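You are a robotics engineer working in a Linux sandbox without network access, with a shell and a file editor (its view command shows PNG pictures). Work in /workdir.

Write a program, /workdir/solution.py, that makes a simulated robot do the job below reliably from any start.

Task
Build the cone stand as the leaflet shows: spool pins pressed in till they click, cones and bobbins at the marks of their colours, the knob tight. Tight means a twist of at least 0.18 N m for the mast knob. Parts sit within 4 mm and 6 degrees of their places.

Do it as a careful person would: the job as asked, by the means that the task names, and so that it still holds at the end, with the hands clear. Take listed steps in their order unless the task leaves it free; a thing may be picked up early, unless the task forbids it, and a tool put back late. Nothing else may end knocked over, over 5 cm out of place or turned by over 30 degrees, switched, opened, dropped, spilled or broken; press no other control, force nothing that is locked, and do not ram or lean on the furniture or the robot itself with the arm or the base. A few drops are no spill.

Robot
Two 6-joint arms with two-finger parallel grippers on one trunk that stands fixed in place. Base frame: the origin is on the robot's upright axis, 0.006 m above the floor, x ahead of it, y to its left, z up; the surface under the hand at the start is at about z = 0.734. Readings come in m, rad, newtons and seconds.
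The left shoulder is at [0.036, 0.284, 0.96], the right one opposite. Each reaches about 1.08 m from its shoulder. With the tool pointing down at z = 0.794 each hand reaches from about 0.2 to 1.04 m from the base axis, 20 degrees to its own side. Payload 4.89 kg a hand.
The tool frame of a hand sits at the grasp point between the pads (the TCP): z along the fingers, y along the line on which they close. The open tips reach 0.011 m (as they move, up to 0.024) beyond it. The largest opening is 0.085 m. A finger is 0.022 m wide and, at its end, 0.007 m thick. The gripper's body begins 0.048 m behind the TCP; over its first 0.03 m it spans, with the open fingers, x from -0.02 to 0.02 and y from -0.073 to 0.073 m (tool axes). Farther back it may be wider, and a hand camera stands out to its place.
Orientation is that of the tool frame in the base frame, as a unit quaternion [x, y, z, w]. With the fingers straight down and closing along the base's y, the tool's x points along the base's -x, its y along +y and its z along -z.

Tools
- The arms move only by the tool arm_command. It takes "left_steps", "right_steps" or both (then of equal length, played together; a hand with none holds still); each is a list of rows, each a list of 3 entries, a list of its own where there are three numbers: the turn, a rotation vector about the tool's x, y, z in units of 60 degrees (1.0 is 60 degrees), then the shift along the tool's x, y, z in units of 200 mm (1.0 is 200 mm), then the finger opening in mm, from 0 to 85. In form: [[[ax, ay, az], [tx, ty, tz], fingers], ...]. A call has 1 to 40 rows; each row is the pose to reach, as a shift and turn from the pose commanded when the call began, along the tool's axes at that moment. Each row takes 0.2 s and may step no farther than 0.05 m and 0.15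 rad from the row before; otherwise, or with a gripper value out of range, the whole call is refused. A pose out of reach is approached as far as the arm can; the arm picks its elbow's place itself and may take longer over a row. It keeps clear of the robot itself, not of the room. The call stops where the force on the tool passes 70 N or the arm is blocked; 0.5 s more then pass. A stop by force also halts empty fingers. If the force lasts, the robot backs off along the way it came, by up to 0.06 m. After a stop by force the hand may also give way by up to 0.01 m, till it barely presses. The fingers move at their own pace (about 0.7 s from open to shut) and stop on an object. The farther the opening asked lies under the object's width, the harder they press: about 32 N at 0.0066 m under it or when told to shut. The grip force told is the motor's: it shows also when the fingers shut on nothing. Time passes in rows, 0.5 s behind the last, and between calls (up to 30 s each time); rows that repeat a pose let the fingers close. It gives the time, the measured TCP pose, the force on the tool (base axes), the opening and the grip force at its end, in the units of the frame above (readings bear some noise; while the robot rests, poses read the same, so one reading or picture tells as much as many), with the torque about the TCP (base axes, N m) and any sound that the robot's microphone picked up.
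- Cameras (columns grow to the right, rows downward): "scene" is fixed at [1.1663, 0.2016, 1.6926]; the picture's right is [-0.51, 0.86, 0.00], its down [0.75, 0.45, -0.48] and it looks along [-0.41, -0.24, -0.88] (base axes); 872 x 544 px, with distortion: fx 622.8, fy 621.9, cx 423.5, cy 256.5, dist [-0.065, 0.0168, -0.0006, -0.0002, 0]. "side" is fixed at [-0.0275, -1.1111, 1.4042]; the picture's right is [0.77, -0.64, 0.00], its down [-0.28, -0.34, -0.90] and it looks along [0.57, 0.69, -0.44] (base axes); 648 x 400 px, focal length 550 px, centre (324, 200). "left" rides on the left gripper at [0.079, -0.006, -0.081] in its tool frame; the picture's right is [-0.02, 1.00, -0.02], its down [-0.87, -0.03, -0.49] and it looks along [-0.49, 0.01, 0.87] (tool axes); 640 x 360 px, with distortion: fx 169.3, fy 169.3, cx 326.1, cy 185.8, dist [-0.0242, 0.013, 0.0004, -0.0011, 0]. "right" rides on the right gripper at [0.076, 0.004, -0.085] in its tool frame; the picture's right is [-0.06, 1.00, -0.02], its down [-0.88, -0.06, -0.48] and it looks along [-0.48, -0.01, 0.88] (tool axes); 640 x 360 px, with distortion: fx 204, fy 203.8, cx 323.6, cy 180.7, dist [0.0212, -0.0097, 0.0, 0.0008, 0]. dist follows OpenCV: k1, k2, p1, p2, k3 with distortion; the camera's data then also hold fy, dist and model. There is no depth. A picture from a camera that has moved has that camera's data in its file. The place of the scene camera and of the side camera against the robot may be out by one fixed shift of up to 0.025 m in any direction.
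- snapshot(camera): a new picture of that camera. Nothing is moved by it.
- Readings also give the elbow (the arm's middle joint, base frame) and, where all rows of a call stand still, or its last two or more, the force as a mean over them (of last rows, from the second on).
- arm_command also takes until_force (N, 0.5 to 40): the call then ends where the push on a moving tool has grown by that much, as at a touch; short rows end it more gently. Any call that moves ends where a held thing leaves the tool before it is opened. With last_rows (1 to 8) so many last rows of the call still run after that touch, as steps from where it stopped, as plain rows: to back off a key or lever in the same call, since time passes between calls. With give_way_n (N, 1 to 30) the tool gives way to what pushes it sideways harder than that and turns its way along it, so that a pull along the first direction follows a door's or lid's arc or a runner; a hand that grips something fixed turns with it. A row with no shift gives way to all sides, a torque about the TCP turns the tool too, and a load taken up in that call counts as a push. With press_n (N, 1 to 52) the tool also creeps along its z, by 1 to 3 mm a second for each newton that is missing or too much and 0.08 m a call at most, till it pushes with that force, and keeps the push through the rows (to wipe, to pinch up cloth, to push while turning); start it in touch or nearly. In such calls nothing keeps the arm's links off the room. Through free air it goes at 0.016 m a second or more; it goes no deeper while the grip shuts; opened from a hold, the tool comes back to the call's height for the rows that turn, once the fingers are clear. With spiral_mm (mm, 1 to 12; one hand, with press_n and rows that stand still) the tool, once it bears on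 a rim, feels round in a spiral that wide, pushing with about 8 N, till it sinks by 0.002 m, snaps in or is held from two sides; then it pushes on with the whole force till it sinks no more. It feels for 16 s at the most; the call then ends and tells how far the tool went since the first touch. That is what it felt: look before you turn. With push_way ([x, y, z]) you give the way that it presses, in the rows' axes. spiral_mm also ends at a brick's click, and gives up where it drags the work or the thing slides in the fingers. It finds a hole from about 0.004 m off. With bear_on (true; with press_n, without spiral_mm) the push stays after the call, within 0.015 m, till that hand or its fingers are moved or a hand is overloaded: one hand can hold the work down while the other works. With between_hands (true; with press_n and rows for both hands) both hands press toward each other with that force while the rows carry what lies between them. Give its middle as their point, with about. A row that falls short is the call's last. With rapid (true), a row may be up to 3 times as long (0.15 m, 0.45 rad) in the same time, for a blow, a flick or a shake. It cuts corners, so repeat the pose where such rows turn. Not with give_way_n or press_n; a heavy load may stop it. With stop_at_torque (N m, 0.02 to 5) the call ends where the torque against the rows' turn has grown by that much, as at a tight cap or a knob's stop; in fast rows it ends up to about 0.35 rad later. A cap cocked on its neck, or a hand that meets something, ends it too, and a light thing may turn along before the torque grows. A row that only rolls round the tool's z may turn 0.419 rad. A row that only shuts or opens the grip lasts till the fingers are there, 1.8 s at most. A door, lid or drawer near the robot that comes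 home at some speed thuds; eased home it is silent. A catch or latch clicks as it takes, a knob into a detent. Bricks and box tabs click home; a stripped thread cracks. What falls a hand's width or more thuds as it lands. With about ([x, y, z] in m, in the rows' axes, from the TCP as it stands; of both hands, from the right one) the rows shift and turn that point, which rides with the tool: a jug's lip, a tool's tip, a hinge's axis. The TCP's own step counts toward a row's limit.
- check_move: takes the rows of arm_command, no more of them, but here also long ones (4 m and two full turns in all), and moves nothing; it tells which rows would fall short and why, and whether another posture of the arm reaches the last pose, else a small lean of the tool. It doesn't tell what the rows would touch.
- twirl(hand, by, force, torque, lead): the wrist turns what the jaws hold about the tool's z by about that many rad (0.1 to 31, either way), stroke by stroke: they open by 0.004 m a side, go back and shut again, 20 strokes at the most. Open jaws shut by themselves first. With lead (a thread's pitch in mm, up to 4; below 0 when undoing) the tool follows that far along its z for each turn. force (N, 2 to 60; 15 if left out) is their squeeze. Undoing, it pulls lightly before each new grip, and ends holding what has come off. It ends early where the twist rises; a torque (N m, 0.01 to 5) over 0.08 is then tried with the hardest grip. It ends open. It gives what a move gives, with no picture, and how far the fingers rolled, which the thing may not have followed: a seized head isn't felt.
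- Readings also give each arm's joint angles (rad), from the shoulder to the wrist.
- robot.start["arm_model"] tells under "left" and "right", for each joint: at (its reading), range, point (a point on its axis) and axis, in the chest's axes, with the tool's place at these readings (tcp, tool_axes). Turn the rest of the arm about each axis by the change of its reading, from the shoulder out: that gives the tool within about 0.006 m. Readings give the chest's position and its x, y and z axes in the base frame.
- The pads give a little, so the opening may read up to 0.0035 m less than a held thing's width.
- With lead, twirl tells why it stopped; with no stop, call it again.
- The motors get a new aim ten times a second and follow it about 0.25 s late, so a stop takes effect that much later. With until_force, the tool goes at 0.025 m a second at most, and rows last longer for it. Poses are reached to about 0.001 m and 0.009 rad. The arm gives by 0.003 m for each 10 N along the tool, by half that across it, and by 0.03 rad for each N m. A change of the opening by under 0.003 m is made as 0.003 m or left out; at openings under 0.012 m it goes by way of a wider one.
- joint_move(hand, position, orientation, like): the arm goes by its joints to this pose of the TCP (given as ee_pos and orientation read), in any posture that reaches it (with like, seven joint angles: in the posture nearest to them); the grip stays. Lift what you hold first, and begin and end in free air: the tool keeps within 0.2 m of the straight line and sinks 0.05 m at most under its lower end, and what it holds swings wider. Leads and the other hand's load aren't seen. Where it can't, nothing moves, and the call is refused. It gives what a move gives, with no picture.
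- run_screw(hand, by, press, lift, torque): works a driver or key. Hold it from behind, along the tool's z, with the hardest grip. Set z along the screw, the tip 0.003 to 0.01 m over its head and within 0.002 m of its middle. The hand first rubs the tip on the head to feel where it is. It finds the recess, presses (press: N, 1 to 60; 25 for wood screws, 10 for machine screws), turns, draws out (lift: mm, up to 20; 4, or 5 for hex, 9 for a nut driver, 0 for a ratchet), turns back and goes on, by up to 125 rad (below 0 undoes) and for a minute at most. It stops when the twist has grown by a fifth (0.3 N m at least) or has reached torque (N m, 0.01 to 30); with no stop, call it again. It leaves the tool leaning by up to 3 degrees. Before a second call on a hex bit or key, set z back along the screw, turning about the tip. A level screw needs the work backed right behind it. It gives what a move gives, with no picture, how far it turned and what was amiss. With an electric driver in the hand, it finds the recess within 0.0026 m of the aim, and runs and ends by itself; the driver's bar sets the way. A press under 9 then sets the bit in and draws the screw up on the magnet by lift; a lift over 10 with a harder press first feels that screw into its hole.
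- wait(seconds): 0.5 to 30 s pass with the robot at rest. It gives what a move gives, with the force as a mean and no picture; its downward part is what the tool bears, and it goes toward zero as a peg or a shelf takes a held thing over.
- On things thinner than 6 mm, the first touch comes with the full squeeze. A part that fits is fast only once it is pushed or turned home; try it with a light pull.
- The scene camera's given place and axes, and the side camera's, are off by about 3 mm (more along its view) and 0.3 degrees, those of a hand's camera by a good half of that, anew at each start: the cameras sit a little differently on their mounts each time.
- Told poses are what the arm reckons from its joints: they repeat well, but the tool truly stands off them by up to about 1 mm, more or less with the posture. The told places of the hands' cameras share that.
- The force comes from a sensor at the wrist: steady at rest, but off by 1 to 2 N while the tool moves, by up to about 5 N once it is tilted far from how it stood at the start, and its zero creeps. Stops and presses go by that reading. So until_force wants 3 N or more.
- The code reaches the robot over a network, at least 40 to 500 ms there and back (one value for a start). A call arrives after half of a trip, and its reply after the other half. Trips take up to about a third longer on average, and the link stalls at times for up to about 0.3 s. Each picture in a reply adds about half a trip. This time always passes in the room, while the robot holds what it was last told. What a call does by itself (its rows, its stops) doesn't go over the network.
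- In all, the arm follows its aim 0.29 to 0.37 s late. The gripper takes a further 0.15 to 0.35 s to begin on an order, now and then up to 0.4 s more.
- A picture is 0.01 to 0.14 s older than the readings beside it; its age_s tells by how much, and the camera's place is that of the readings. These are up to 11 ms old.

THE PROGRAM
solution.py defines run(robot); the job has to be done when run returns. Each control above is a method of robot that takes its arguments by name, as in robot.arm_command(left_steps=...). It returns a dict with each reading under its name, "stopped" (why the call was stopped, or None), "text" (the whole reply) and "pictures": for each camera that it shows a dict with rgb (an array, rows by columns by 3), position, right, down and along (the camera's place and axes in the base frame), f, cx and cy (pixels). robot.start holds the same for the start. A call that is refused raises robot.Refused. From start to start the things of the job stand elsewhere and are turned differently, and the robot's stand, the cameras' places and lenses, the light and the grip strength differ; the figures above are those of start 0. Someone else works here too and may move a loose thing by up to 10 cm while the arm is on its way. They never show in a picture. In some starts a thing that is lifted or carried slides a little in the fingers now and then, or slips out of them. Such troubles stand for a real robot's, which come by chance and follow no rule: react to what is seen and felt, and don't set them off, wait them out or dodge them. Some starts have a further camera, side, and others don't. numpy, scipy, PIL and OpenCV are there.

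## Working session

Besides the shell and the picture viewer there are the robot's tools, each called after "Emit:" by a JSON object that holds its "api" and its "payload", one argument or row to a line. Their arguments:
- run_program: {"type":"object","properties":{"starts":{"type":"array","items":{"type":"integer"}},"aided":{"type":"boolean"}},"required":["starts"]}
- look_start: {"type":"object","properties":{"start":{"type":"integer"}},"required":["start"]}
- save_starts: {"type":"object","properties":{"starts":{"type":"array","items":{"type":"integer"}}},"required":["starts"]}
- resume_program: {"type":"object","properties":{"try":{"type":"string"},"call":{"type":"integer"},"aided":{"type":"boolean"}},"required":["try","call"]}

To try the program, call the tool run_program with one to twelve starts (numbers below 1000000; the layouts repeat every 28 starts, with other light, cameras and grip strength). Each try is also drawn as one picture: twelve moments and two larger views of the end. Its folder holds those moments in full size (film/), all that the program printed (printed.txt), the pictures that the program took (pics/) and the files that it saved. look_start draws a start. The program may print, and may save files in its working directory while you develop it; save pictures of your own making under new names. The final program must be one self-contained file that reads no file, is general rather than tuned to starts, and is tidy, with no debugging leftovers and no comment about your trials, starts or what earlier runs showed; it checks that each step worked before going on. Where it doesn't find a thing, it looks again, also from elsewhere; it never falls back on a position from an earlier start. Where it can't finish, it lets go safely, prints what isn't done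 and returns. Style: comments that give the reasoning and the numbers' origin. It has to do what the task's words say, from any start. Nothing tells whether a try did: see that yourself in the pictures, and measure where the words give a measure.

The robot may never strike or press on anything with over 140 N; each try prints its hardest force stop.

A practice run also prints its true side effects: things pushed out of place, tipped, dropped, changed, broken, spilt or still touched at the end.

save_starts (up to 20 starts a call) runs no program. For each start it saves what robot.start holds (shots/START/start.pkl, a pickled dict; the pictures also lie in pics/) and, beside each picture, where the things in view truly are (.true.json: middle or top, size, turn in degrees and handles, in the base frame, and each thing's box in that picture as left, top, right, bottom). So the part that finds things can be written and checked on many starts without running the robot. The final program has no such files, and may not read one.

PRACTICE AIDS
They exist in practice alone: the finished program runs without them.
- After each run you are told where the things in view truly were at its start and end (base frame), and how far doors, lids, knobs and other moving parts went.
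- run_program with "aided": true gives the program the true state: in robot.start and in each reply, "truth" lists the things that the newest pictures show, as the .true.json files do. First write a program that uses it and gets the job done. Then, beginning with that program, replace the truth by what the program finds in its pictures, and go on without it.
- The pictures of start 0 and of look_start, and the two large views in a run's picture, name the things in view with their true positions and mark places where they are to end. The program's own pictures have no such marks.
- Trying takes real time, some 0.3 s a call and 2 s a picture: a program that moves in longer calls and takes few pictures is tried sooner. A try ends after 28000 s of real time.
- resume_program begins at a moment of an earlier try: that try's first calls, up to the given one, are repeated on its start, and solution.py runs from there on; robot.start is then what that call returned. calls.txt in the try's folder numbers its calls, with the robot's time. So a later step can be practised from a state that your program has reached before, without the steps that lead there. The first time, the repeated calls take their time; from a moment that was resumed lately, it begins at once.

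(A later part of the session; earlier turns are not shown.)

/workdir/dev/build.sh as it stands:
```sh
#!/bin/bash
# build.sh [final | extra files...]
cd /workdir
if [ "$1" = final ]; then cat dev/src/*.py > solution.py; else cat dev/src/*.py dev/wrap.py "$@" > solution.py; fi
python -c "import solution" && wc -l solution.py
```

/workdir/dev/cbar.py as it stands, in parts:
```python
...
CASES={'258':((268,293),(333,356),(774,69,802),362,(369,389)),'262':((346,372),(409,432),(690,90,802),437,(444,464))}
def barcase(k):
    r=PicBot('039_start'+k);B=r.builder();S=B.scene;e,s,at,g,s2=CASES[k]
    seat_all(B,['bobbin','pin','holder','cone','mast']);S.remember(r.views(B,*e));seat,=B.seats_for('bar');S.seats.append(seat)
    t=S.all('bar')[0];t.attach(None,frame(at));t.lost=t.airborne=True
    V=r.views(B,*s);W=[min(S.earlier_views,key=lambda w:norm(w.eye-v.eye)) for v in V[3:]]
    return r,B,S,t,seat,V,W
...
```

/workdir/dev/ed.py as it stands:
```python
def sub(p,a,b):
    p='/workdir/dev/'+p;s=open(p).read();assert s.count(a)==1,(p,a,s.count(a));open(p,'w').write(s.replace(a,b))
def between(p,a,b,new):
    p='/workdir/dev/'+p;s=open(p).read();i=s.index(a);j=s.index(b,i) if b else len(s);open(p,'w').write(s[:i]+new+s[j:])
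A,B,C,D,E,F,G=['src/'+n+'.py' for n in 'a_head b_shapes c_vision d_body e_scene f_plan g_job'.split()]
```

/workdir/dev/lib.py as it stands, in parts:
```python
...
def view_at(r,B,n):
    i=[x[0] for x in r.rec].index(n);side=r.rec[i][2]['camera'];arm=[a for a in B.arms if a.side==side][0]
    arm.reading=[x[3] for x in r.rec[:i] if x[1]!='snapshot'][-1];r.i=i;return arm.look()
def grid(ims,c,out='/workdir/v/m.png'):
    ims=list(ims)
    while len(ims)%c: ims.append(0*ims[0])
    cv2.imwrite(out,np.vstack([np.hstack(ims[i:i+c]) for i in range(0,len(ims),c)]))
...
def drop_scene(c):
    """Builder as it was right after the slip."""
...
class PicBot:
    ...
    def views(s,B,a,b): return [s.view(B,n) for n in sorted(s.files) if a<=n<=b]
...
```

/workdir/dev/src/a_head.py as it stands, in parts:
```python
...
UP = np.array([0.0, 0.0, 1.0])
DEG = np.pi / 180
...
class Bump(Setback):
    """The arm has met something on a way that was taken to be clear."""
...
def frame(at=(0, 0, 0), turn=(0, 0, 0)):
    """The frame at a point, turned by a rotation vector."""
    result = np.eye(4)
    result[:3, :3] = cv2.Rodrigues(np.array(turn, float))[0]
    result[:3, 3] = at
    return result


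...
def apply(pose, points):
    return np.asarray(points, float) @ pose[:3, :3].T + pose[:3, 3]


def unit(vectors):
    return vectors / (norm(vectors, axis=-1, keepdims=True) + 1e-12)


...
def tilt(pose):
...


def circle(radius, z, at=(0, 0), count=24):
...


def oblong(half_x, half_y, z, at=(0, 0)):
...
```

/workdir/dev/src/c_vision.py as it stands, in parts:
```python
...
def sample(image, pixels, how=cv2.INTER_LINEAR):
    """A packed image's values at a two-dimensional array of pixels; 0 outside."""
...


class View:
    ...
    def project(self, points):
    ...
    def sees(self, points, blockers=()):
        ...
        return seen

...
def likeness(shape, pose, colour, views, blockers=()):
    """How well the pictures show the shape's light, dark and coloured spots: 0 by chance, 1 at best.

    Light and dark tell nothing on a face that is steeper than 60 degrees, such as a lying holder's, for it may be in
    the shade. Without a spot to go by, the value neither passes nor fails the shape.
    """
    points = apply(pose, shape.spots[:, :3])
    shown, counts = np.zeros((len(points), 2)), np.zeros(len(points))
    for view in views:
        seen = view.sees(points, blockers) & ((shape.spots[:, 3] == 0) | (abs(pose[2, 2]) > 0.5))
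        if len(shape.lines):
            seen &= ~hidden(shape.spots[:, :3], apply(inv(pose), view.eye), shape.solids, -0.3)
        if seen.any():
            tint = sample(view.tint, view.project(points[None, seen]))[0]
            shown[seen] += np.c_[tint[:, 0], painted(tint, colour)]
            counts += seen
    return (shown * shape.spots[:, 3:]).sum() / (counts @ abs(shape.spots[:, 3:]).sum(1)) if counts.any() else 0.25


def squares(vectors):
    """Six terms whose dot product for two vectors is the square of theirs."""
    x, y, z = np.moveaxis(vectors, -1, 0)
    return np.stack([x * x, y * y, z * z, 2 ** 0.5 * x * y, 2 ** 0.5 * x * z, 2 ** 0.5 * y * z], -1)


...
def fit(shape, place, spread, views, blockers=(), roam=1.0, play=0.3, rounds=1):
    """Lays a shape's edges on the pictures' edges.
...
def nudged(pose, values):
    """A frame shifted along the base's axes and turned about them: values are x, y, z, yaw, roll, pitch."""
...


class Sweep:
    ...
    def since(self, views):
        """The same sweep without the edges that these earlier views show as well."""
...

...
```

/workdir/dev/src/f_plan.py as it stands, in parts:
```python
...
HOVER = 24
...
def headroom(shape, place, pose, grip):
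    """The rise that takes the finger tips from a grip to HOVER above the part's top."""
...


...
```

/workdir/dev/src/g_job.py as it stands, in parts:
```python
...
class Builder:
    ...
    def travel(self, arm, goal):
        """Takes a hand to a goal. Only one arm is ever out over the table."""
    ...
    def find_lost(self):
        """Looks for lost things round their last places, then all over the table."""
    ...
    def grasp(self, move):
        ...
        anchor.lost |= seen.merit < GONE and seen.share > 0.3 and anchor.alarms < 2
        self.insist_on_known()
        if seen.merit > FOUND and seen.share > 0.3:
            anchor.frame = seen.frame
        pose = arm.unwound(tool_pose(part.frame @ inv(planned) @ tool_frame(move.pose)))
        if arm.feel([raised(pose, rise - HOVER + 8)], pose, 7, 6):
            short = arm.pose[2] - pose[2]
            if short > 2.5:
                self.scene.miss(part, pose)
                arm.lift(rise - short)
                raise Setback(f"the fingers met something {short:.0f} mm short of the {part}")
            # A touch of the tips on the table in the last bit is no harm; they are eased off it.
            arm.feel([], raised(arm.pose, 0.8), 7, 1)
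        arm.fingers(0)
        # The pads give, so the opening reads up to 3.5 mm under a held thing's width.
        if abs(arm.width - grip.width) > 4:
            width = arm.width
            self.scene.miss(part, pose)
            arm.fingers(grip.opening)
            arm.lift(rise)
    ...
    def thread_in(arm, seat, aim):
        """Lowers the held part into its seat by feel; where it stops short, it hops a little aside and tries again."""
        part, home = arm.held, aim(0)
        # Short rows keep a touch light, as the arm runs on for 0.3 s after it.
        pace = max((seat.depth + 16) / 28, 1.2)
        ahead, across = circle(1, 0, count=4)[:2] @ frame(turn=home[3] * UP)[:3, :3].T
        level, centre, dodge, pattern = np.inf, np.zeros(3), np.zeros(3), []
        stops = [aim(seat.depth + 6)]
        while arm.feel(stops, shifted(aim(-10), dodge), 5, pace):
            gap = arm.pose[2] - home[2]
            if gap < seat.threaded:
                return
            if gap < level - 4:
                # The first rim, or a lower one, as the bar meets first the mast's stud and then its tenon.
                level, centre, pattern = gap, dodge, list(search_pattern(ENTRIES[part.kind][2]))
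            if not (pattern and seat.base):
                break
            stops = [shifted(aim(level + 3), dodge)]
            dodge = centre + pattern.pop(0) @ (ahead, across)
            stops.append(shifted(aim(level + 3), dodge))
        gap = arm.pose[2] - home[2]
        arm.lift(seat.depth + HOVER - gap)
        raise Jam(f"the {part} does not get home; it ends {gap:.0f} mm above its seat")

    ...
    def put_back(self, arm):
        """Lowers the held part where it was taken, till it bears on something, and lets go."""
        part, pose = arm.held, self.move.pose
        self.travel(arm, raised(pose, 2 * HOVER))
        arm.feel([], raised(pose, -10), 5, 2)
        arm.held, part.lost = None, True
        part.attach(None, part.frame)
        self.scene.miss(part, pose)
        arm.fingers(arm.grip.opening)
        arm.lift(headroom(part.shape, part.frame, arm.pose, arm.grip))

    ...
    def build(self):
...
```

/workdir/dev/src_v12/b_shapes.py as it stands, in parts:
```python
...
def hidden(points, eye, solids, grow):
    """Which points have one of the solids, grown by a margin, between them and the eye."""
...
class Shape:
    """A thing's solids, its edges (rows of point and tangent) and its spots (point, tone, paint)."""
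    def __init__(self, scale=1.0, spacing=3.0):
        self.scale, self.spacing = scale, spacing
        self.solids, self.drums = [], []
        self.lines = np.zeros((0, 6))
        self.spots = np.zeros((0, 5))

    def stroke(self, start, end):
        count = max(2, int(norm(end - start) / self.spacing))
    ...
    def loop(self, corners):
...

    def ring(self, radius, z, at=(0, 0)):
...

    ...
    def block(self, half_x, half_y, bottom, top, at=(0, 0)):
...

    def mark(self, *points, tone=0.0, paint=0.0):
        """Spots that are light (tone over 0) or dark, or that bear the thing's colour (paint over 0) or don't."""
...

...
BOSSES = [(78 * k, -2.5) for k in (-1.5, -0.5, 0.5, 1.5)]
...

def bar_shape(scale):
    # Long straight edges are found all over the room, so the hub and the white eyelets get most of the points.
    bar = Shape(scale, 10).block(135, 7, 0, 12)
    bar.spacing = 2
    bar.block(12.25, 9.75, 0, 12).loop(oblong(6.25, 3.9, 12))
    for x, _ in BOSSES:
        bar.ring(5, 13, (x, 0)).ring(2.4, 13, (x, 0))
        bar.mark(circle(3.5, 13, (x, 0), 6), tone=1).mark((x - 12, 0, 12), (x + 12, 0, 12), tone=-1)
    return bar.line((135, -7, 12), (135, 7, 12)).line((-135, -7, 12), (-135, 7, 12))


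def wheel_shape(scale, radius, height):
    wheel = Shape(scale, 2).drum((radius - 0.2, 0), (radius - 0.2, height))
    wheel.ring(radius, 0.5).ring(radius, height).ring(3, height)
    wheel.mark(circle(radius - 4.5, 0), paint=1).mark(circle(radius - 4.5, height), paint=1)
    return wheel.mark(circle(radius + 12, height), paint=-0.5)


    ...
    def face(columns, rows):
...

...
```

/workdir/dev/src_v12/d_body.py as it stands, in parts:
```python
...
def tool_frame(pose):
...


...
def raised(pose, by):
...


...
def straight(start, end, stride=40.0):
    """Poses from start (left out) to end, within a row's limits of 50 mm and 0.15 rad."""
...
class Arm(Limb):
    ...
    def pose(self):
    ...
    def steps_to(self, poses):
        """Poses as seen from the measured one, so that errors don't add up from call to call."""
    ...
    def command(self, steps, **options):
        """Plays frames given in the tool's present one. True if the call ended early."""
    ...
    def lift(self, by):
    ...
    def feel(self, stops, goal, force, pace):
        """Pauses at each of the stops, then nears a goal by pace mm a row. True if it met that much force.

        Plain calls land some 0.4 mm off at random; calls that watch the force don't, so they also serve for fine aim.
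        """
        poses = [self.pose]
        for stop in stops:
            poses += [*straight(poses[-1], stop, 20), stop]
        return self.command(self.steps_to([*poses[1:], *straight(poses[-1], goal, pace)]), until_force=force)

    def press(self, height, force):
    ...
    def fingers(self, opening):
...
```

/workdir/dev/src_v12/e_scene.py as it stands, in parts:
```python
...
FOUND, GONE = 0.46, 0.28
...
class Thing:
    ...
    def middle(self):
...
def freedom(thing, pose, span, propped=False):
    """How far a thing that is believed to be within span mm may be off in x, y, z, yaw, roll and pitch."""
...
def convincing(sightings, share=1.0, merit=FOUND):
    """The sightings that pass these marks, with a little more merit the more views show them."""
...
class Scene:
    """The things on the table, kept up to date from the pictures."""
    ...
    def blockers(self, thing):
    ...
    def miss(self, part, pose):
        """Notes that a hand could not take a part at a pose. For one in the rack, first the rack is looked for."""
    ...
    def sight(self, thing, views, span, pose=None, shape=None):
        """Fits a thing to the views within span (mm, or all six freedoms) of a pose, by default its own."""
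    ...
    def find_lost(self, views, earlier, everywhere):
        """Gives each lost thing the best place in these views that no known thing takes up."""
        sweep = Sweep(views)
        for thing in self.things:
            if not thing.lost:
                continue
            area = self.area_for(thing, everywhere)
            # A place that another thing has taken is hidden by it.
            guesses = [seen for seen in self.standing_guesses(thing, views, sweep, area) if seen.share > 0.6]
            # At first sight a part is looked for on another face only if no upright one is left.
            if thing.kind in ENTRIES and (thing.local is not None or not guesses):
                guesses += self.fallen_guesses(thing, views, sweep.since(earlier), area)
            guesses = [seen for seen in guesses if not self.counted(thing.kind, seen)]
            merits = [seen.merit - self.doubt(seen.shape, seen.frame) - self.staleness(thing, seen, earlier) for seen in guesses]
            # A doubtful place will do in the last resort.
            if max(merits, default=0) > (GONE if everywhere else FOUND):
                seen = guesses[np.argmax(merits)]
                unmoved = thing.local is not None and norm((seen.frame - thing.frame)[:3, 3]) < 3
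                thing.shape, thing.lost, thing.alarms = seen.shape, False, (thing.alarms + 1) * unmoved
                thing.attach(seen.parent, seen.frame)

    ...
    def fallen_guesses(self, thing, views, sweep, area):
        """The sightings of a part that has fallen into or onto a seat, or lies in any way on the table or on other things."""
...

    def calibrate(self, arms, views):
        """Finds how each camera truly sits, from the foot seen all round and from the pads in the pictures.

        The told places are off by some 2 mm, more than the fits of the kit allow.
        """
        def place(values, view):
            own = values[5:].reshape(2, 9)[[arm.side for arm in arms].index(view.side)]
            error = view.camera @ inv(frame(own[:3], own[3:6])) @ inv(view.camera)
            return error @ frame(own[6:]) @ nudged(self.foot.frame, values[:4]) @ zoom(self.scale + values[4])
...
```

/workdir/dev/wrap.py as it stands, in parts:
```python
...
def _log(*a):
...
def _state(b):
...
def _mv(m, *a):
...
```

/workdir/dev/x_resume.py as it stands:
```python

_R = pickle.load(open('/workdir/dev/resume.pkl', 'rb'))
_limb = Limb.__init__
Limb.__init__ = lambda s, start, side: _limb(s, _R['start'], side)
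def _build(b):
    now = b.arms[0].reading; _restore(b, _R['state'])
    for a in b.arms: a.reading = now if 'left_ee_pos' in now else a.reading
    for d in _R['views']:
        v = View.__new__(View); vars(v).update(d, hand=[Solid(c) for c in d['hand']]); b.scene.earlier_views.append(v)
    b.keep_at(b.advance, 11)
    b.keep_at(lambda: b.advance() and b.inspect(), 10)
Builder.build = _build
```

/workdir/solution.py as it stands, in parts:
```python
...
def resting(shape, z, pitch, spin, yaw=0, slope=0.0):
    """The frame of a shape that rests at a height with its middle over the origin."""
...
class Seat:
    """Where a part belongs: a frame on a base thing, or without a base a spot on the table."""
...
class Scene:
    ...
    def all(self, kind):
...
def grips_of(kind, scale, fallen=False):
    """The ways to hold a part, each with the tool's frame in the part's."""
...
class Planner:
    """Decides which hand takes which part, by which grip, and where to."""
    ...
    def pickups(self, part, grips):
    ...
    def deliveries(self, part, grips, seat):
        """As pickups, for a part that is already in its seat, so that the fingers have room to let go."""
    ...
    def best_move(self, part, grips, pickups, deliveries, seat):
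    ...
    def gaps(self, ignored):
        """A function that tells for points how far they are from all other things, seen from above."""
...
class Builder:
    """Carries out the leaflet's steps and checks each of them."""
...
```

```bash
cd /workdir && python - <<'E'
exec(open('dev/ed.py').read())
between(B,"def bar_shape(scale):","def wheel_shape",'''def bar_shape(scale):
    # Long straight edges are found all over the room, so the ends, the hub and the holes get most of the points.
    bar = Shape(scale, 10).block(135, 7, 0, 12)
    bar.spacing, bar.pale = 2, False
    bar.block(12.25, 9.75, 0, 12).loop(oblong(6.25, 3.9, 12)).loop(oblong(6.25, 3.9, 0))
    for x, _ in BOSSES:
        # Only the top has white eyelets in its holes.
        bar.ring(5, 13, (x, 0)).ring(2.4, 13, (x, 0)).ring(2.4, 0, (x, 0))
        bar.mark(circle(3.5, 13, (x, 0), 6), tone=1).mark(*[circle(3.5, 13, (x + by, 0), 6) for by in (-14, 14)], tone=-1)
    for x in (-135, 135):
        bar.loop(np.array([(x, -7, 0), (x, 7, 0), (x, 7, 12), (x, -7, 12)]))
    return bar


''')
sub(B,"        self.spots = np.zeros((0, 5))\n","        self.spots = np.zeros((0, 5))\n        self.pale = True\n")
sub(C,"(abs(pose[2, 2]) > 0.5))","(abs(pose[2, 2]) > 0.5 or not shape.pale))")
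E
cat > dev/cbar3.py <<'E'
exec(open('/workdir/dev/cbar.py').read().split("if __name__")[0])
from multiprocessing import Pool
# name: (run key, picture range, true middle, true yaw)
L=[('258',(333,356),(791.5,29.4,751),13),('258',(369,389),(791,32,751),13),('258',(401,421),(790,35,751),13),('258',(570,589),(790,37,751),14),
   ('262',(409,432),(693,81,750),17.5),('262',(444,464),(693,81,750),17.5),('262',(550,569),(694,80,750),18),('262',(632,651),(694,80,750),18),8,38,53,62,69]
def load(c):
    if isinstance(c,int):
        c=pickle.load(open('/tmp/drops.pkl','rb'))[c];r,B,t=drop_scene(c);S=B.scene;V=[view_at(r,B,n) for n in c['close']];W=[view_at(r,B,n) for n in c['extra']]
        pl=np.r_[t.middle[:2],S.table];near=sorted(range(12),key=lambda k:norm(S.earlier_views[k].eye-pl)+1000*~S.earlier_views[k].sees(pl[None])[0])[:7]
        return S,t,V+[W[k] for k in near],[S.earlier_views[k] for k in near],1e3*np.array(c['truth']['centre']),c['truth']['yaw'],'t%d'%c['truth']['tilt']
    r,B,S,t,seat,V,W=barcase(c[0]);V=r.views(B,*c[1]);return S,t,V,[min(S.earlier_views,key=lambda w:norm(w.eye-v.eye)) for v in V[3:]],np.array(c[2],float),c[3],c[0]
def go(c):
    S,t,V,W,at,yaw,name=load(c);out=name+':'
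    for roll in 0,90,180,270:
        best=None
        for pitch in (0,) if name[0]!='t' else (-5,0,5):
            P=frame(at,yaw*DEG*UP)@frame(turn=(0,pitch*DEG,0))@frame(turn=(roll*DEG,0,0))@frame(-6*UP)
            for _ in range(2): x=S.sight(t,V,3,P);P=x.frame
            best=x if best is None or x.merit>best.merit else best
        x=best;out+=' | r%d t%3.0f m%.2f like %5.2f e%.1f'%(roll,tilt(x.frame)/DEG,x.merit,likeness(t.shape,x.frame,None,V,S.blockers(t)),norm(apply(x.frame,6*UP)-at))
    return out
if __name__=='__main__':
    with Pool(2) as p:
        for x in p.imap(go,L): print(x,flush=True)
E
timeout 550 python dev/cbar3.py
```

```text
258: | r0 t  6 m0.11 like -0.00 e1.5 | r90 t 94 m0.26 like -0.01 e0.4 | r180 t177 m0.56 like  0.73 e2.2 | r270 t 89 m0.40 like  0.11 e1.3
258: | r0 t  4 m0.11 like -0.00 e1.6 | r90 t 93 m0.26 like -0.01 e0.2 | r180 t177 m0.57 like  0.77 e2.4 | r270 t 89 m0.34 like  0.09 e0.9
258: | r0 t  4 m0.11 like  0.00 e1.8 | r90 t 92 m0.26 like -0.01 e0.3 | r180 t178 m0.58 like  0.76 e2.6 | r270 t 89 m0.34 like  0.09 e0.9
258: | r0 t  3 m0.11 like  0.00 e2.2 | r90 t 91 m0.25 like -0.01 e1.0 | r180 t177 m0.57 like  0.75 e3.1 | r270 t 89 m0.41 like  0.11 e0.5
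262: | r0 t  2 m0.09 like -0.02 e0.6 | r90 t 90 m0.51 like  0.12 e1.1 | r180 t179 m0.49 like  0.39 e1.4 | r270 t 92 m0.30 like -0.04 e0.4
262: | r0 t  2 m0.08 like -0.01 e3.2 | r90 t 91 m0.49 like  0.11 e2.1 | r180 t180 m0.48 like  0.39 e2.0 | r270 t 91 m0.30 like -0.02 e2.9
262: | r0 t  5 m0.09 like -0.01 e1.0 | r90 t 91 m0.51 like  0.12 e0.4 | r180 t180 m0.43 like  0.28 e2.7 | r270 t 92 m0.31 like -0.03 e0.8
262: | r0 t  7 m0.10 like -0.01 e1.4 | r90 t 91 m0.50 like  0.11 e0.6 | r180 t179 m0.45 like  0.25 e2.6 | r270 t 92 m0.32 like -0.02 e0.9
t90: | r0 t  5 m0.07 like -0.02 e1.4 | r90 t 98 m0.22 like -0.03 e0.8 | r180 t176 m0.52 like  0.50 e1.7 | r270 t 86 m0.21 like -0.00 e0.6
t0: | r0 t  2 m0.79 like  0.57 e1.0 | r90 t 88 m0.43 like  0.12 e1.8 | r180 t178 m0.76 like  0.59 e1.2 | r270 t 91 m0.19 like -0.01 e1.9
t175: | r0 t  4 m0.27 like -0.06 e2.0 | r90 t 92 m0.22 like -0.00 e2.6 | r180 t176 m0.68 like  0.40 e1.7 | r270 t 89 m0.23 like -0.01 e2.4
t104: | r0 t  7 m0.07 like -0.01 e2.3 | r90 t 85 m0.16 like -0.04 e1.4 | r180 t169 m0.53 like  0.51 e2.5 | r270 t 98 m0.44 like  0.12 e1.5
t173: | r0 t  5 m0.21 like -0.03 e1.9 | r90 t 89 m0.21 like  0.03 e2.5 | r180 t176 m0.66 like  0.86 e2.2 | r270 t 93 m0.24 like -0.01 e2.7
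```

```bash
cd /workdir && python - <<'E'
exec(open('dev/ed.py').read())
sub(B,"bar.mark(circle(3.5, 13, (x, 0), 6), tone=1).mark(*[circle(3.5, 13, (x + by, 0), 6) for by in (-14, 14)], tone=-1)",
      "bar.mark(circle(3.5, 12.2, (x, 0), 6), tone=1).mark(*[circle(3.5, 12.2, (x + by, 0), 6) for by in (-12, 12)], tone=-1)")
between(C,"    Light and dark tell nothing on a face","        if seen.any():",'''    Light and dark tell nothing on a face seen edge-on, nor on a pale one that is steep and so may be in the shade.
    Without a spot to go by, the value neither passes nor fails the shape.
    """
    points = apply(pose, shape.spots[:, :3])
    shown, counts = np.zeros((len(points), 2)), np.zeros(len(points))
    for view in views:
        eye = apply(inv(pose), view.eye)
        telling = abs(pose[2, 2]) > 0.5 if shape.pale else abs(unit(eye)[2]) > 0.25
        seen = view.sees(points, blockers) & ((shape.spots[:, 3] == 0) | telling)
        if len(shape.lines):
            seen &= ~hidden(shape.spots[:, :3], eye, shape.solids, -0.3)
''')
E
timeout 550 python dev/cbar3.py
```

```text
258: | r0 t  6 m0.11 like  0.01 e1.5 | r90 t 94 m0.26 like -0.00 e0.4 | r180 t177 m0.46 like  0.25 e2.2 | r270 t 89 m0.46 like  0.14 e1.3
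258: | r0 t  4 m0.11 like  0.01 e1.6 | r90 t 93 m0.26 like  0.01 e0.2 | r180 t177 m0.47 like  0.25 e2.4 | r270 t 89 m0.39 like  0.10 e0.9
258: | r0 t  4 m0.11 like  0.01 e1.8 | r90 t 92 m0.26 like -0.01 e0.3 | r180 t178 m0.48 like  0.25 e2.6 | r270 t 89 m0.39 like  0.10 e0.9
258: | r0 t  3 m0.11 like  0.01 e2.2 | r90 t 91 m0.25 like  0.00 e1.0 | r180 t177 m0.47 like  0.25 e3.1 | r270 t 89 m0.45 like  0.13 e0.5
262: | r0 t  2 m0.09 like -0.01 e0.6 | r90 t 90 m0.54 like  0.17 e1.1 | r180 t179 m0.43 like  0.25 e1.4 | r270 t 92 m0.30 like -0.01 e0.4
262: | r0 t  2 m0.08 like  0.00 e3.2 | r90 t 91 m0.53 like  0.14 e2.1 | r180 t180 m0.43 like  0.25 e2.0 | r270 t 91 m0.30 like -0.01 e2.9
262: | r0 t  5 m0.09 like -0.00 e1.0 | r90 t 91 m0.54 like  0.16 e0.4 | r180 t180 m0.42 like  0.25 e2.7 | r270 t 92 m0.31 like -0.01 e0.8
262: | r0 t  7 m0.10 like -0.00 e1.4 | r90 t 91 m0.55 like  0.15 e0.6 | r180 t179 m0.45 like  0.25 e2.6 | r270 t 92 m0.32 like  0.00 e0.9
t90: | r0 t  5 m0.07 like -0.01 e1.4 | r90 t 98 m0.22 like -0.01 e0.8 | r180 t176 m0.42 like  0.25 e1.7 | r270 t 86 m0.21 like  0.04 e0.6
t0: | r0 t  2 m0.79 like  0.56 e1.0 | r90 t 88 m0.18 like  0.03 e1.8 | r180 t178 m0.66 like  0.25 e1.2 | r270 t 91 m0.19 like  0.00 e1.9
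t175: | r0 t  4 m0.27 like -0.06 e2.0 | r90 t 92 m0.22 like  0.00 e2.6 | r180 t176 m0.62 like  0.25 e1.7 | r270 t 89 m0.23 like -0.00 e2.4
t104: | r0 t  7 m0.07 like -0.01 e2.3 | r90 t 85 m0.16 like -0.03 e1.4 | r180 t169 m0.43 like  0.25 e2.8 | r270 t 98 m0.48 like  0.21 e1.5
t173: | r0 t  5 m0.21 like -0.02 e1.9 | r90 t 89 m0.21 like  0.01 e2.5 | r180 t176 m0.56 like  0.25 e2.2 | r270 t 93 m0.54 like  0.25 e2.7
```

```bash
cd /workdir && cat > dev/cbar4.py <<'E'
exec(open('/workdir/dev/cbar3.py').read().split("def go(")[0])
def contrast(S,t,pose,views):
    out={0:[],1:[]}
    for view in views:
        up=unit(apply(inv(pose),view.eye))[2]
        if abs(up)<.15: continue
        top=int(up>0)
        P=apply(pose,S.scale*np.array([[circle(3.5 if top else 1,13*top,(x+by,0),6) for x,_ in BOSSES] for by in (-10,0,10)]).reshape(3,-1,3))
        seen=view.sees(P[1],S.blockers(t))
        if seen.any():
            l=np.log(sample(view.smooth,view.project(P[:,seen])).mean(-1)+12);out[top].append((abs(up),(l[1]-(l[0]+l[2])/2).mean()))
    return out
def go(c):
    S,t,V,W,at,yaw,name=load(c);out=name+':'
    for roll in 0,90,180,270:
        best=None
        for pitch in (0,) if name[0]!='t' else (-5,0,5):
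            P=frame(at,yaw*DEG*UP)@frame(turn=(0,pitch*DEG,0))@frame(turn=(roll*DEG,0,0))@frame(-6*UP)
            for _ in range(2): m=fit(t.shape,lambda x,_:nudged(P,x),freedom(t,P,3),V,S.blockers(t),play=.4);P=nudged(P,m.values)
            best=(m.score,P) if best is None or m.score>best[0] else best
        c=contrast(S,t,best[1],V);f=lambda l:'%5.2f(%d)'%(np.average([b for a,b in l],weights=[a for a,b in l]),len(l)) if l else '   - (0)'
        out+=' | r%d s%.2f top%s bot%s'%(roll,best[0],f(c[1]),f(c[0]))
    return out
if __name__=='__main__':
    with Pool(2) as p:
        for x in p.imap(go,L): print(x,flush=True)
    S,t,V,W,at,yaw,name=load(8)
    grid([cv2.resize(cv2.getRectSubPix(v.rgb[:,:,::-1].copy(),(200,150),tuple(map(float,v.project(at)))),(400,300),interpolation=cv2.INTER_CUBIC) for v in V[:3]],3)
E
timeout 550 python dev/cbar4.py
```

```text
258: | r0 s0.31 top 0.04(10) bot   - (0) | r90 s0.46 top-0.04(3) bot 0.47(6) | r180 s0.36 top   - (0) bot 0.04(10) | r270 s0.41 top 0.48(6) bot-0.06(3)
258: | r0 s0.31 top 0.05(10) bot   - (0) | r90 s0.46 top-0.03(3) bot 0.50(7) | r180 s0.37 top   - (0) bot 0.04(10) | r270 s0.41 top 0.48(7) bot-0.04(3)
258: | r0 s0.31 top 0.05(10) bot   - (0) | r90 s0.46 top-0.03(3) bot 0.47(7) | r180 s0.38 top   - (0) bot 0.06(10) | r270 s0.41 top 0.47(7) bot-0.05(3)
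258: | r0 s0.31 top 0.06(10) bot   - (0) | r90 s0.45 top-0.03(3) bot 0.52(6) | r180 s0.37 top   - (0) bot 0.07(10) | r270 s0.40 top 0.49(7) bot-0.05(3)
262: | r0 s0.29 top 0.06(10) bot   - (0) | r90 s0.47 top 0.51(3) bot-0.17(4) | r180 s0.33 top   - (0) bot 0.09(10) | r270 s0.50 top-0.10(4) bot 0.60(3)
262: | r0 s0.28 top 0.05(10) bot   - (0) | r90 s0.48 top 0.52(3) bot-0.18(4) | r180 s0.33 top   - (0) bot 0.03(10) | r270 s0.50 top-0.10(4) bot 0.62(3)
262: | r0 s0.29 top 0.04(10) bot   - (0) | r90 s0.48 top 0.53(3) bot-0.16(4) | r180 s0.32 top   - (0) bot 0.08(10) | r270 s0.51 top-0.09(4) bot 0.65(3)
262: | r0 s0.30 top 0.03(10) bot   - (0) | r90 s0.49 top 0.68(1) bot-0.18(5) | r180 s0.35 top   - (0) bot 0.05(10) | r270 s0.52 top-0.11(5) bot 0.68(1)
t90: | r0 s0.27 top 0.00(10) bot   - (0) | r90 s0.42 top-0.10(6) bot 0.41(3) | r180 s0.32 top   - (0) bot-0.03(10) | r270 s0.41 top 0.28(3) bot-0.14(7)
t0: | r0 s0.59 top 1.01(10) bot   - (0) | r90 s0.38 top-0.01(3) bot-0.01(5) | r180 s0.56 top   - (0) bot 0.48(10) | r270 s0.39 top-0.01(6) bot-0.02(3)
t175: | r0 s0.47 top-0.10(10) bot   - (0) | r90 s0.42 top-0.03(4) bot 0.01(3) | r180 s0.52 top   - (0) bot-0.42(10) | r270 s0.43 top-0.00(3) bot 0.01(4)
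t104: | r0 s0.27 top-0.01(10) bot   - (0) | r90 s0.36 top-0.09(8) bot 0.60(1) | r180 s0.33 top   - (0) bot-0.01(10) | r270 s0.39 top 0.29(1) bot-0.18(8)
t173: | r0 s0.41 top-0.12(10) bot   - (0) | r90 s0.41 top 0.00(8) bot-0.03(1) | r180 s0.46 top   - (0) bot-0.35(10) | r270 s0.44 top-0.04(1) bot 0.00(8)
```

View /workdir/v/m.png

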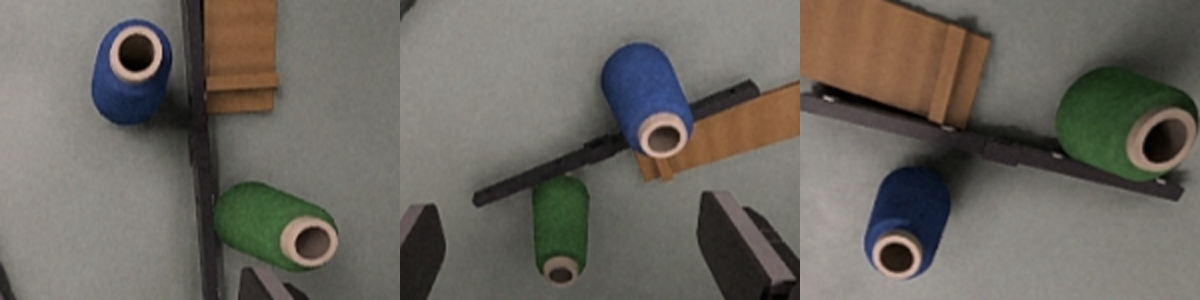

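```bash
cd /workdir && cp dev/src_v12/c_vision.py dev/src/c_vision.py && python - <<'E'
exec(open('dev/ed.py').read())
sub(B,"        self.pale = True\n","")
sub(B,"    bar.spacing, bar.pale = 2, False\n","    bar.spacing = 2\n")
sub(B,"bar.mark(circle(3.5, 12.2, (x, 0), 6), tone=1).mark(*[circle(3.5, 12.2, (x + by, 0), 6) for by in (-12, 12)], tone=-1)",
      "bar.mark(circle(3.5, 12.5, (x, 0), 6), tone=1).mark((x - 12, 0, 12), (x + 12, 0, 12), tone=-1)")
sub(C,'''def squares(vectors):''','''def eyelet_contrast(bar, pose, views, blockers):
    """How much lighter than the bar beside them its eyelets look from above, and how much darker its holes from below.

    As a logarithm this is 0.2 to 1 even in the shade, and under 0.07 if the bar lies on another face.
    """
    contrasts = []
    for view in views:
        facing = unit(apply(inv(pose), view.eye))[2]
        ring = (3.5, 13) if facing > 0 else (1, 0)
        points = np.array([np.vstack([circle(*ring, (x + by, 0), 6) for x, _ in BOSSES]) for by in (0, -10, 10)])
        points = apply(pose, bar.scale * points)
        seen = view.sees(points[0], blockers)
        if abs(facing) > 0.15 and seen.any():
            light = np.log(sample(view.smooth, view.project(points[:, seen])).mean(-1) + 12)
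            contrasts += list(np.sign(facing) * (light[0] - light[1:].mean(0)))
    return np.mean(contrasts or [0])


def squares(vectors):''')
sub(E,'''                guesses += self.fallen_guesses(thing, views, sweep.since(earlier), area)
''','''                guesses += self.fallen_guesses(thing, views, sweep.since(earlier), area)
                if thing.kind == "bar":
                    guesses = self.rolled_guesses(thing, views, guesses)
''')
sub(E,'''    def calibrate(self, arms, views):''','''    def rolled_guesses(self, bar, views, guesses):
        """The bar's sightings and more, rated also by its eyelets.

        Its long edges fit on any of its faces and anywhere along it, so the best sightings are tried in all these ways.
        """
        middle, blockers = frame(bar.shape.height / 2 * UP), self.blockers(bar)

        def rated(seen):
            return seen._replace(merit=seen.merit + min(eyelet_contrast(bar.shape, seen.frame, views, blockers), 0.3) - 0.1)

        guesses = sorted(map(rated, guesses), key=lambda seen: -seen.merit)
        for seen, slide, roll in itertools.product(guesses[:2], range(-36, 37, 6), range(0, 360, 90)):
            pose = seen.frame @ middle @ frame((slide, 0, 0), (roll * DEG, 0, 0)) @ inv(middle)
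            rough = self.sight(bar, views, 3, pose)
            guesses += map(rated, convincing([self.sight(bar, views, 2, rough.frame)], 1, GONE))
        return guesses

    def calibrate(self, arms, views):''')
sub(D,'''        return self.command(self.steps_to([*poses[1:], *straight(poses[-1], goal, pace)]), until_force=force)
''','''        poses += list(straight(poses[-1], goal, pace))
        # A call takes 40 rows at most.
        return any(self.command(self.steps_to(poses[first:first + 40]), until_force=force) for first in range(1, len(poses), 40))
''')
sub(G,'''            if gap < level - 4:
''','''            if gap > seat.depth + 16:
                # So early a touch means that it has all but slipped out; from here on it is taken to hang by its very top.
                part.frame = frame((HOVER - headroom(part.shape, part.frame, arm.pose, arm.grip)) * UP) @ part.frame
                arm.lift(seat.depth + HOVER)
                raise Bump(f"the {part} met something {gap - seat.depth:.0f} mm too early")
            if gap < level - 4:
''')
sub(G,'''        self.travel(arm, raised(pose, 2 * HOVER))
        arm.feel([], raised(pose, -10), 5, 2)
''','''        # It may have slid down by as much as it stood above the finger tips.
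        rise = headroom(part.shape, tool_frame(pose) @ inv(arm.grip.frame), pose, arm.grip)
        self.travel(arm, raised(pose, rise + HOVER))
        arm.feel([], raised(pose, -10), 5, 2)
''')
sub(G,'''        self.scene.miss(part, pose)
        arm.fingers(arm.grip.opening)
        arm.lift(headroom(part.shape, part.frame, arm.pose, arm.grip))
''','''        self.scene.miss(part, pose)
        arm.fingers(arm.grip.opening)
        arm.lift(rise)
''')
E
cat > dev/cbar5.py <<'E'
exec(open('/workdir/dev/cbar3.py').read().split("def go(")[0])
def go(c):
    S,t,V,W,at,yaw,name=load(c);G=[];st=S.staleness
    S.staleness=lambda t,x,e:(G.append((x,st(t,x,e))),G[-1][1])[1]
    t0=time.process_time();S.find_lost(V,W,False);G.sort(key=lambda g:g[1]-g[0].merit)
    f=lambda g:'%.2f-%.2f e%.1f z%s'%(g[0].merit,g[1],norm(apply(g[0].frame,6*UP)-at),g[0].frame[:3,2].round(1))
    oth=[g for g in G if norm(apply(g[0].frame-G[0][0].frame,6*UP))>6 or g[0].frame[:3,2]@G[0][0].frame[:3,2]<.7][:1]
    return '%s %s: %s | %s | n %d cpu %.0f'%(name,'LOST'*t.lost,f(G[0]),' '.join(map(f,oth)),len(G),time.process_time()-t0)
if __name__=='__main__':
    with Pool(2) as p:
        for x in p.imap(go,[L[int(i)] for i in sys.argv[1:]]): print(x,flush=True)
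E
timeout 570 python dev/cbar5.py 0 4; grep -n "" runs/039_start258/calls.txt | sed -n 288,300p | tr '\n' ';'; grep -l "resume.pkl" dev/*.py
```

```text
258 : 0.83-0.00 e1.2 z[-0.2  1.   0. ] | 0.63-0.00 e13.2 z[ 0.2 -1.  -0.2] | n 108 cpu 406
262 : 0.53-0.00 e17.4 z[ 0.3 -1.   0. ] | 0.53-0.00 e13.0 z[ 0.3 -1.   0.1] | n 109 cpu 402
288:288 740.3 s arm_command;289:289 743.4 s arm_command;290:290 746.0 s arm_command;291:291 748.2 s arm_command;292:292 748.3 s snapshot;293:293 751.9 s arm_command;294:294 752.0 s snapshot;295:295 757.4 s arm_command;296:296 757.5 s snapshot;297:297 762.9 s arm_command;298:298 763.9 s arm_command;299:299 767.2 s arm_command;300:300 769.0 s arm_command;dev/mkresume.py
dev/x_resume.py
dev/x_slant.py
```

```bash
cd /workdir && python - <<'E'
exec(open('dev/ed.py').read())
between(E,"    def rolled_guesses","    def calibrate",'''    def rolled_guesses(self, bar, views, guesses):
        """The bar's best sightings, each rolled onto all four faces, slid along and rated also by its eyelets.

        Its long edges alone fit on any face and anywhere along it.
        """
        middle, blockers = frame(bar.shape.height / 2 * UP), self.blockers(bar)

        def contrast(pose):
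            return eyelet_contrast(bar.shape, pose, views, blockers)

        for guess, roll in itertools.product(sorted(guesses, key=lambda seen: -seen.merit)[:8], range(0, 360, 90)):
            rough = self.sight(bar, views, 5, guess.frame @ middle @ frame(turn=(roll * DEG, 0, 0)) @ inv(middle)).frame
            pose = max((rough @ frame((slide, 0, 0)) for slide in range(-60, 61, 3)), key=contrast)
            for seen in convincing([self.sight(bar, views, 2, pose)], 0.6, GONE):
                yield seen._replace(merit=seen.merit + min(contrast(seen.frame), 0.3) - 0.1)

''')
sub(E,"guesses = self.rolled_guesses(thing, views, guesses)","guesses = list(self.rolled_guesses(thing, views, guesses))")
E
cat dev/mkresume.py; (python dev/cbar5.py 4 8 10 11 1 6 9 12 > /tmp/cbar5.txt 2>&1 &) ; sleep 560; cat /tmp/cbar5.txt
```

```text
# mkresume.py RUN CALL : writes /workdir/dev/resume.pkl for dev/x_resume.py
import warnings;warnings.simplefilter('ignore')
exec(open('/workdir/dev/lib.py').read())
r=Replay(sys.argv[1]);n=int(sys.argv[2]);B=state_at(r,n);ns=sorted(r.files);L=open(r.d+'/log.txt').read()
m=int(re.search(r'\[(\d+) \d+s\] MOVE \w+ mast',L)[1]);kk=[k for k in ns if k<=m][-12:] if m<=n else ns[:12]
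V=[view_at(r,B,k) for k in kk]
pickle.dump(dict(start=r.start,state=r.states[n],views=[{**vars(v),'hand':[s.corners for s in v.hand]} for v in V]),open('/workdir/dev/resume.pkl','wb'))
262 : 0.88-0.00 e1.1 z[ 0.3 -1.  -0. ] | 0.67-0.00 e11.7 z[-0.3  0.9 -0.1] | n 24 cpu 269
t90 : 0.70-0.00 e0.7 z[0.3 1.  0.1] | 0.51-0.00 e6.5 z[-0.3 -0.9 -0.2] | n 10 cpu 227
t175 : 0.94-0.00 e1.7 z[ 0.1  0.  -1. ] | 0.49-0.00 e8.5 z[-0.4  0.9  0. ] | n 24 cpu 264
t104 : 0.67-0.00 e1.6 z[ 0.5  0.8 -0.1] | 0.46-0.00 e2.2 z[ 0.2  0.2 -1. ] | n 20 cpu 251
```

```bash
cd /workdir && cat > dev/mkresume2.py <<'E'
exec(open('/workdir/dev/cbar.py').read().split("if __name__")[0])
r,B,S,t,seat,V,W=barcase(sys.argv[1]);B.arms[1].opening=0
pickle.dump(dict(start=r.start,state=_state(B),views=[{**vars(v),'hand':[s.corners for s in v.hand]} for v in S.earlier_views]),open('/workdir/dev/resume.pkl','wb'))
C=[l.split() for l in open(r.d+'/calls.txt')];sn=[c for c in C if c[-1]=='snapshot'];ns=sorted(r.files)
k=int(sn[ns.index(CASES[sys.argv[1]][1][0])][0]);print([' '.join(c) for c in C[k-9:k]])
E
python dev/mkresume2.py 258
sleep 330; cat /tmp/cbar5.txt
```

```text
['284 734.4 s arm_command', '285 734.6 s snapshot', '286 737.2 s arm_command', '287 738.9 s arm_command', '288 740.3 s arm_command', '289 743.4 s arm_command', '290 746.0 s arm_command', '291 748.2 s arm_command', '292 748.3 s snapshot']
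262 : 0.88-0.00 e1.1 z[ 0.3 -1.  -0. ] | 0.67-0.00 e11.7 z[-0.3  0.9 -0.1] | n 24 cpu 269
t90 : 0.70-0.00 e0.7 z[0.3 1.  0.1] | 0.51-0.00 e6.5 z[-0.3 -0.9 -0.2] | n 10 cpu 227
t175 : 0.94-0.00 e1.7 z[ 0.1  0.  -1. ] | 0.49-0.00 e8.5 z[-0.4  0.9  0. ] | n 24 cpu 264
t104 : 0.67-0.00 e1.6 z[ 0.5  0.8 -0.1] | 0.46-0.00 e2.2 z[ 0.2  0.2 -1. ] | n 20 cpu 251
258 : 0.83-0.00 e0.9 z[-0.2  1.   0. ] | 0.66-0.00 e13.7 z[ 0.2 -1.  -0.1] | n 24 cpu 265
262 : 0.87-0.00 e0.5 z[ 0.3 -1.  -0. ] | 0.67-0.00 e11.1 z[-0.3  1.  -0. ] | n 24 cpu 278
```

```bash
cd /workdir && dev/build.sh dev/x_resume.py
```

```text
2508 solution.py
```

Emit:
{"api": "resume_program", "payload": {
  "try": "039_start258",
  "call": 290,
  "aided": true
}}

```text
start 258: the program ran to its end; ended at 957 s after 81 calls; force stops 0; side effects: none; picture: runs/042_start258/film.png
truly, at the start (base frame, m): cone stand foot middle [0.82, -0.218, 0.764], turned -102.0 degrees; cone holder middle [0.666, -0.197, 0.759], turned 15.0 degrees; thread cone middle [0.874, 0.067, 0.793], turned -147.0 degrees; cone holder middle [0.768, -0.604, 0.759], turned 85.0 degrees; thread cone middle [0.672, -0.027, 0.793], turned 157.0 degrees; cone holder middle [0.866, -0.45, 0.759], turned -120.0 degrees; thread cone middle [0.668, 0.065, 0.793], turned 69.0 degrees; cone holder middle [1.03, -0.552, 0.759], turned -155.0 degrees; thread cone middle [0.764, 0.101, 0.793], turned -75.0 degrees; wound bobbin middle [0.609, -0.015, 0.747], turned 82.0 degrees; wound bobbin middle [0.599, -0.065, 0.747], turned -2.0 degrees; guide mast middle [0.947, -0.562, 0.844], turned 80.0 degrees; thread guide bar middle [0.88, 0.298, 0.747], turned 161.0 degrees; spool pin middle [0.976, -0.391, 0.785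], turned -179.0 degrees; spool pin middle [0.969, -0.432, 0.785], turned 130.0 degrees; spool pin middle [0.962, -0.473, 0.785], turned 92.0 degrees
truly, at the end (base frame, m): cone stand foot middle [0.82, -0.218, 0.764], turned -102.0 degrees; cone holder middle [0.792, -0.335, 0.79], turned 33.0 degrees; thread cone middle [0.843, -0.099, 0.828], turned 81.0 degrees; cone holder middle [0.809, -0.256, 0.79], turned 147.0 degrees; thread cone middle [0.825, -0.178, 0.828], turned 174.0 degrees; cone holder middle [0.825, -0.178, 0.79], turned -78.0 degrees; thread cone middle [0.808, -0.256, 0.828], turned 73.0 degrees; cone holder middle [0.844, -0.1, 0.79], turned -168.0 degrees; thread cone middle [0.791, -0.335, 0.828], turned -105.0 degrees; wound bobbin middle [0.782, -0.127, 0.761], turned 85.0 degrees; wound bobbin middle [0.748, -0.285, 0.761], turned -14.0 degrees; guide mast middle [0.874, -0.229, 0.853], turned 78.0 degrees; thread guide bar middle [0.874, -0.23, 0.932], turned -102.0 degrees; spool pin middle [0.825, -0.178, 0.794], turned 179.0 degrees; spool pin middle [0.792, -0.336, 0.794], turned 143.0 degrees; spool pin middle [0.843, -0.1, 0.794], turned 120.0 degrees
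Not done: knob not placed, no last check
```

```bash
cd /workdir; tail -2 /tmp/cbar5.txt; d=$(ls -d runs/* | tail -1); echo $d; cut -c1-210 $d/log.txt | head -60
```

```text
t0 : 1.11-0.00 e1.0 z[ 0. -0.  1.] | 0.69-0.00 e12.8 z[-0.  0. -1.] | n 32 cpu 311
t173 : 0.88-0.00 e2.2 z[-0.1 -0.  -1. ] | 0.57-0.00 e20.0 z[ 0.8 -0.6 -0. ] | n 24 cpu 312
runs/042_start258
[0 0s] /workdir/runs/042_start258 2 True
[24 793s] things bar [0.5 0.  0. ] tilt 90; cpu 137
[24 793s] MOVE left bar cost 6.9 yaw -167 lean -16 grip [ 4. 19.  6.] -> None [653.  -0. 880.] cpu 176
[28 834s]   refresh foo 82/34/0.2 con 108/39/0.6 bar 56/100/1.3 cra 77/92/1.0 bob 78/56/0.4 bob 94/56/0.5 foot ERR [ 0.1 -0.2  0. ] tilt 0
[29 838s]   cmd {'until_force': 7} -  z 0.7689 F [-1.0, 0.9, -0.8] Tz -0.06 w 0.0256
[31 841s]   picked w 12.4 of 12.4 merit 0.67 ERR [  3.5   0.1 -42.9] tilt 90
[34 848s]   refresh foo 64/41/1.0 con 62/100/0.7 con 67/39/0.4 con 55/94/0.1 hol 64/36/0.1 hol 27/39/0.1 bob 57/55/0.1 bob 31/22/0.3 foot ERR [ 0.1 -0.2  0. ] tilt 0
[34 848s]   grip [0.08 0.03 0.  ] s0.44 sh0.68 [0.57 0.05 0.  ] s0.44 sh0.68 ERR [ 1.1 -0.9 -2.7] tilt 90
[35 853s]   cmd {'until_force': 5} l changed by as much as was asked; the comman  z 0.8813 F [-3.7, 5.7, -2.9] Tz -0.14 w 0.0124
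[35 853s]   THREAD bar calls 1 gap -3.2
[37 857s] MOVE right bar cost 0.6 yaw 45 lean 72 grip [ 4.  0. 28.] -> mast [ 874. -230.  926.] cpu 180
[40 868s]   refresh con 70/27/0.8 bar 77/22/1.0 foot ERR [ 0.1 -0.2  0. ] tilt 0
[41 876s]   cmd {'until_force': 7} -  z 0.8855 F [0.2, -1.2, -1.4] Tz 0.21 w 0.034
[43 880s]   picked w 20.3 of 20.1 merit 0.74 ERR [  -0.7   -1.  -176.5] tilt 90
[46 888s]   refresh lea 109/71/0.9 con 89/100/1.1 con 98/100/0.7 con 97/41/1.1 bob 73/61/0.1 foot ERR [ 0.1 -0.2  0. ] tilt 0
[46 888s]   grip [-0.21 -0.15 -0.  ] s0.57 sh0.57 [-0.89 -0.14 -0.02] s0.65 sh0.58 ERR [0.2 0.7 0.7] tilt 0
[47 895s]   cmd {'until_force': 5} l changed by as much as was asked; the comman  z 0.9552 F [1.0, -0.4, 1.7] Tz 0.06 w 0.0203
[47 895s]   THREAD bar calls 1 gap 1.2
[50 898s]   refresh foo 64/24/0.9 lea 108/67/0.8 con 88/100/0.6 con 99/100/0.4 con 96/43/1.0 con 98/30/0.8 bar 72/98/0.4 bob 74/61/0.1 foot ERR [ 0.1 -0.2  0. ] tilt 0
[50 898s]   confirm bar m0.73 sh0.98 [-0.26 -0.05  0.56] t0.0 ERR [-0.1  0.   0. ] tilt 0
[79 947s] AUDIT foo 72/4.2 mas 64/3.3 con 83/7.7 con 83/7.7 con 83/7.8 con 84/7.8 con 78/6.9 con 79/6.8 con 82/6.5 con 82/6.5 bar 61/4.5 hol 58/1.7 hol 64/1.5 hol 42/1.4 hol 47/1.3 kno 99/6.0 bob 68/5.7 bob 79/
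[81 957s] END cpu 188 real 426 rss 308
```

```bash
cd /workdir
cat > dev/x_barloop.py <<'E'
# repeats the turning over of the bar: lays it on its side or back, and has it stood on its end again
_choose2 = Planner.choose; _LOOP = [0]; _D = np.random.default_rng(1)
def _ch2(s, seats):
    part = s.scene.all('bar')[0]
    _log('TRUTH', [(u['centre'], u['foot_top_z'], u['yaw'], u['tilt']) for u in _TRUTH[0] if 'guide bar' in u['name']])
    if abs(part.frame[2, 0]) > .9 and _LOOP[0] < 6:
        _LOOP[0] += 1; grips = grips_of('bar', s.scene.scale, True); pk = s.pickups(part, grips)
        for _ in range(30):
            P = frame((_D.uniform(740, 820), _D.uniform(70, 130), 0), (_D.uniform(-35, 35) + 180 * _D.integers(2)) * DEG * UP) @ resting(part.shape, s.scene.table, *[(90, 90, 90), (180, 0)][_LOOP[0] % 2])
            if s.gaps([part])(apply(P, part.shape.surface)).min() < 10: continue
            spot = Seat('bar', None, P); m = s.best_move(part, grips, pk, s.deliveries(part, grips, spot), spot)
            if m.cost < 5: _log('LAY', _LOOP[0]); _mv(m); return m
    return _choose2(s, seats)
Planner.choose = _ch2
_ka = Builder.keep_at
Builder.keep_at = lambda b, step, tries: _ka(b, step, 26 if tries == 11 else tries) if tries != 10 else None
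E
dev/build.sh dev/x_resume.py dev/x_barloop.py
```

```text
2524 solution.py
```

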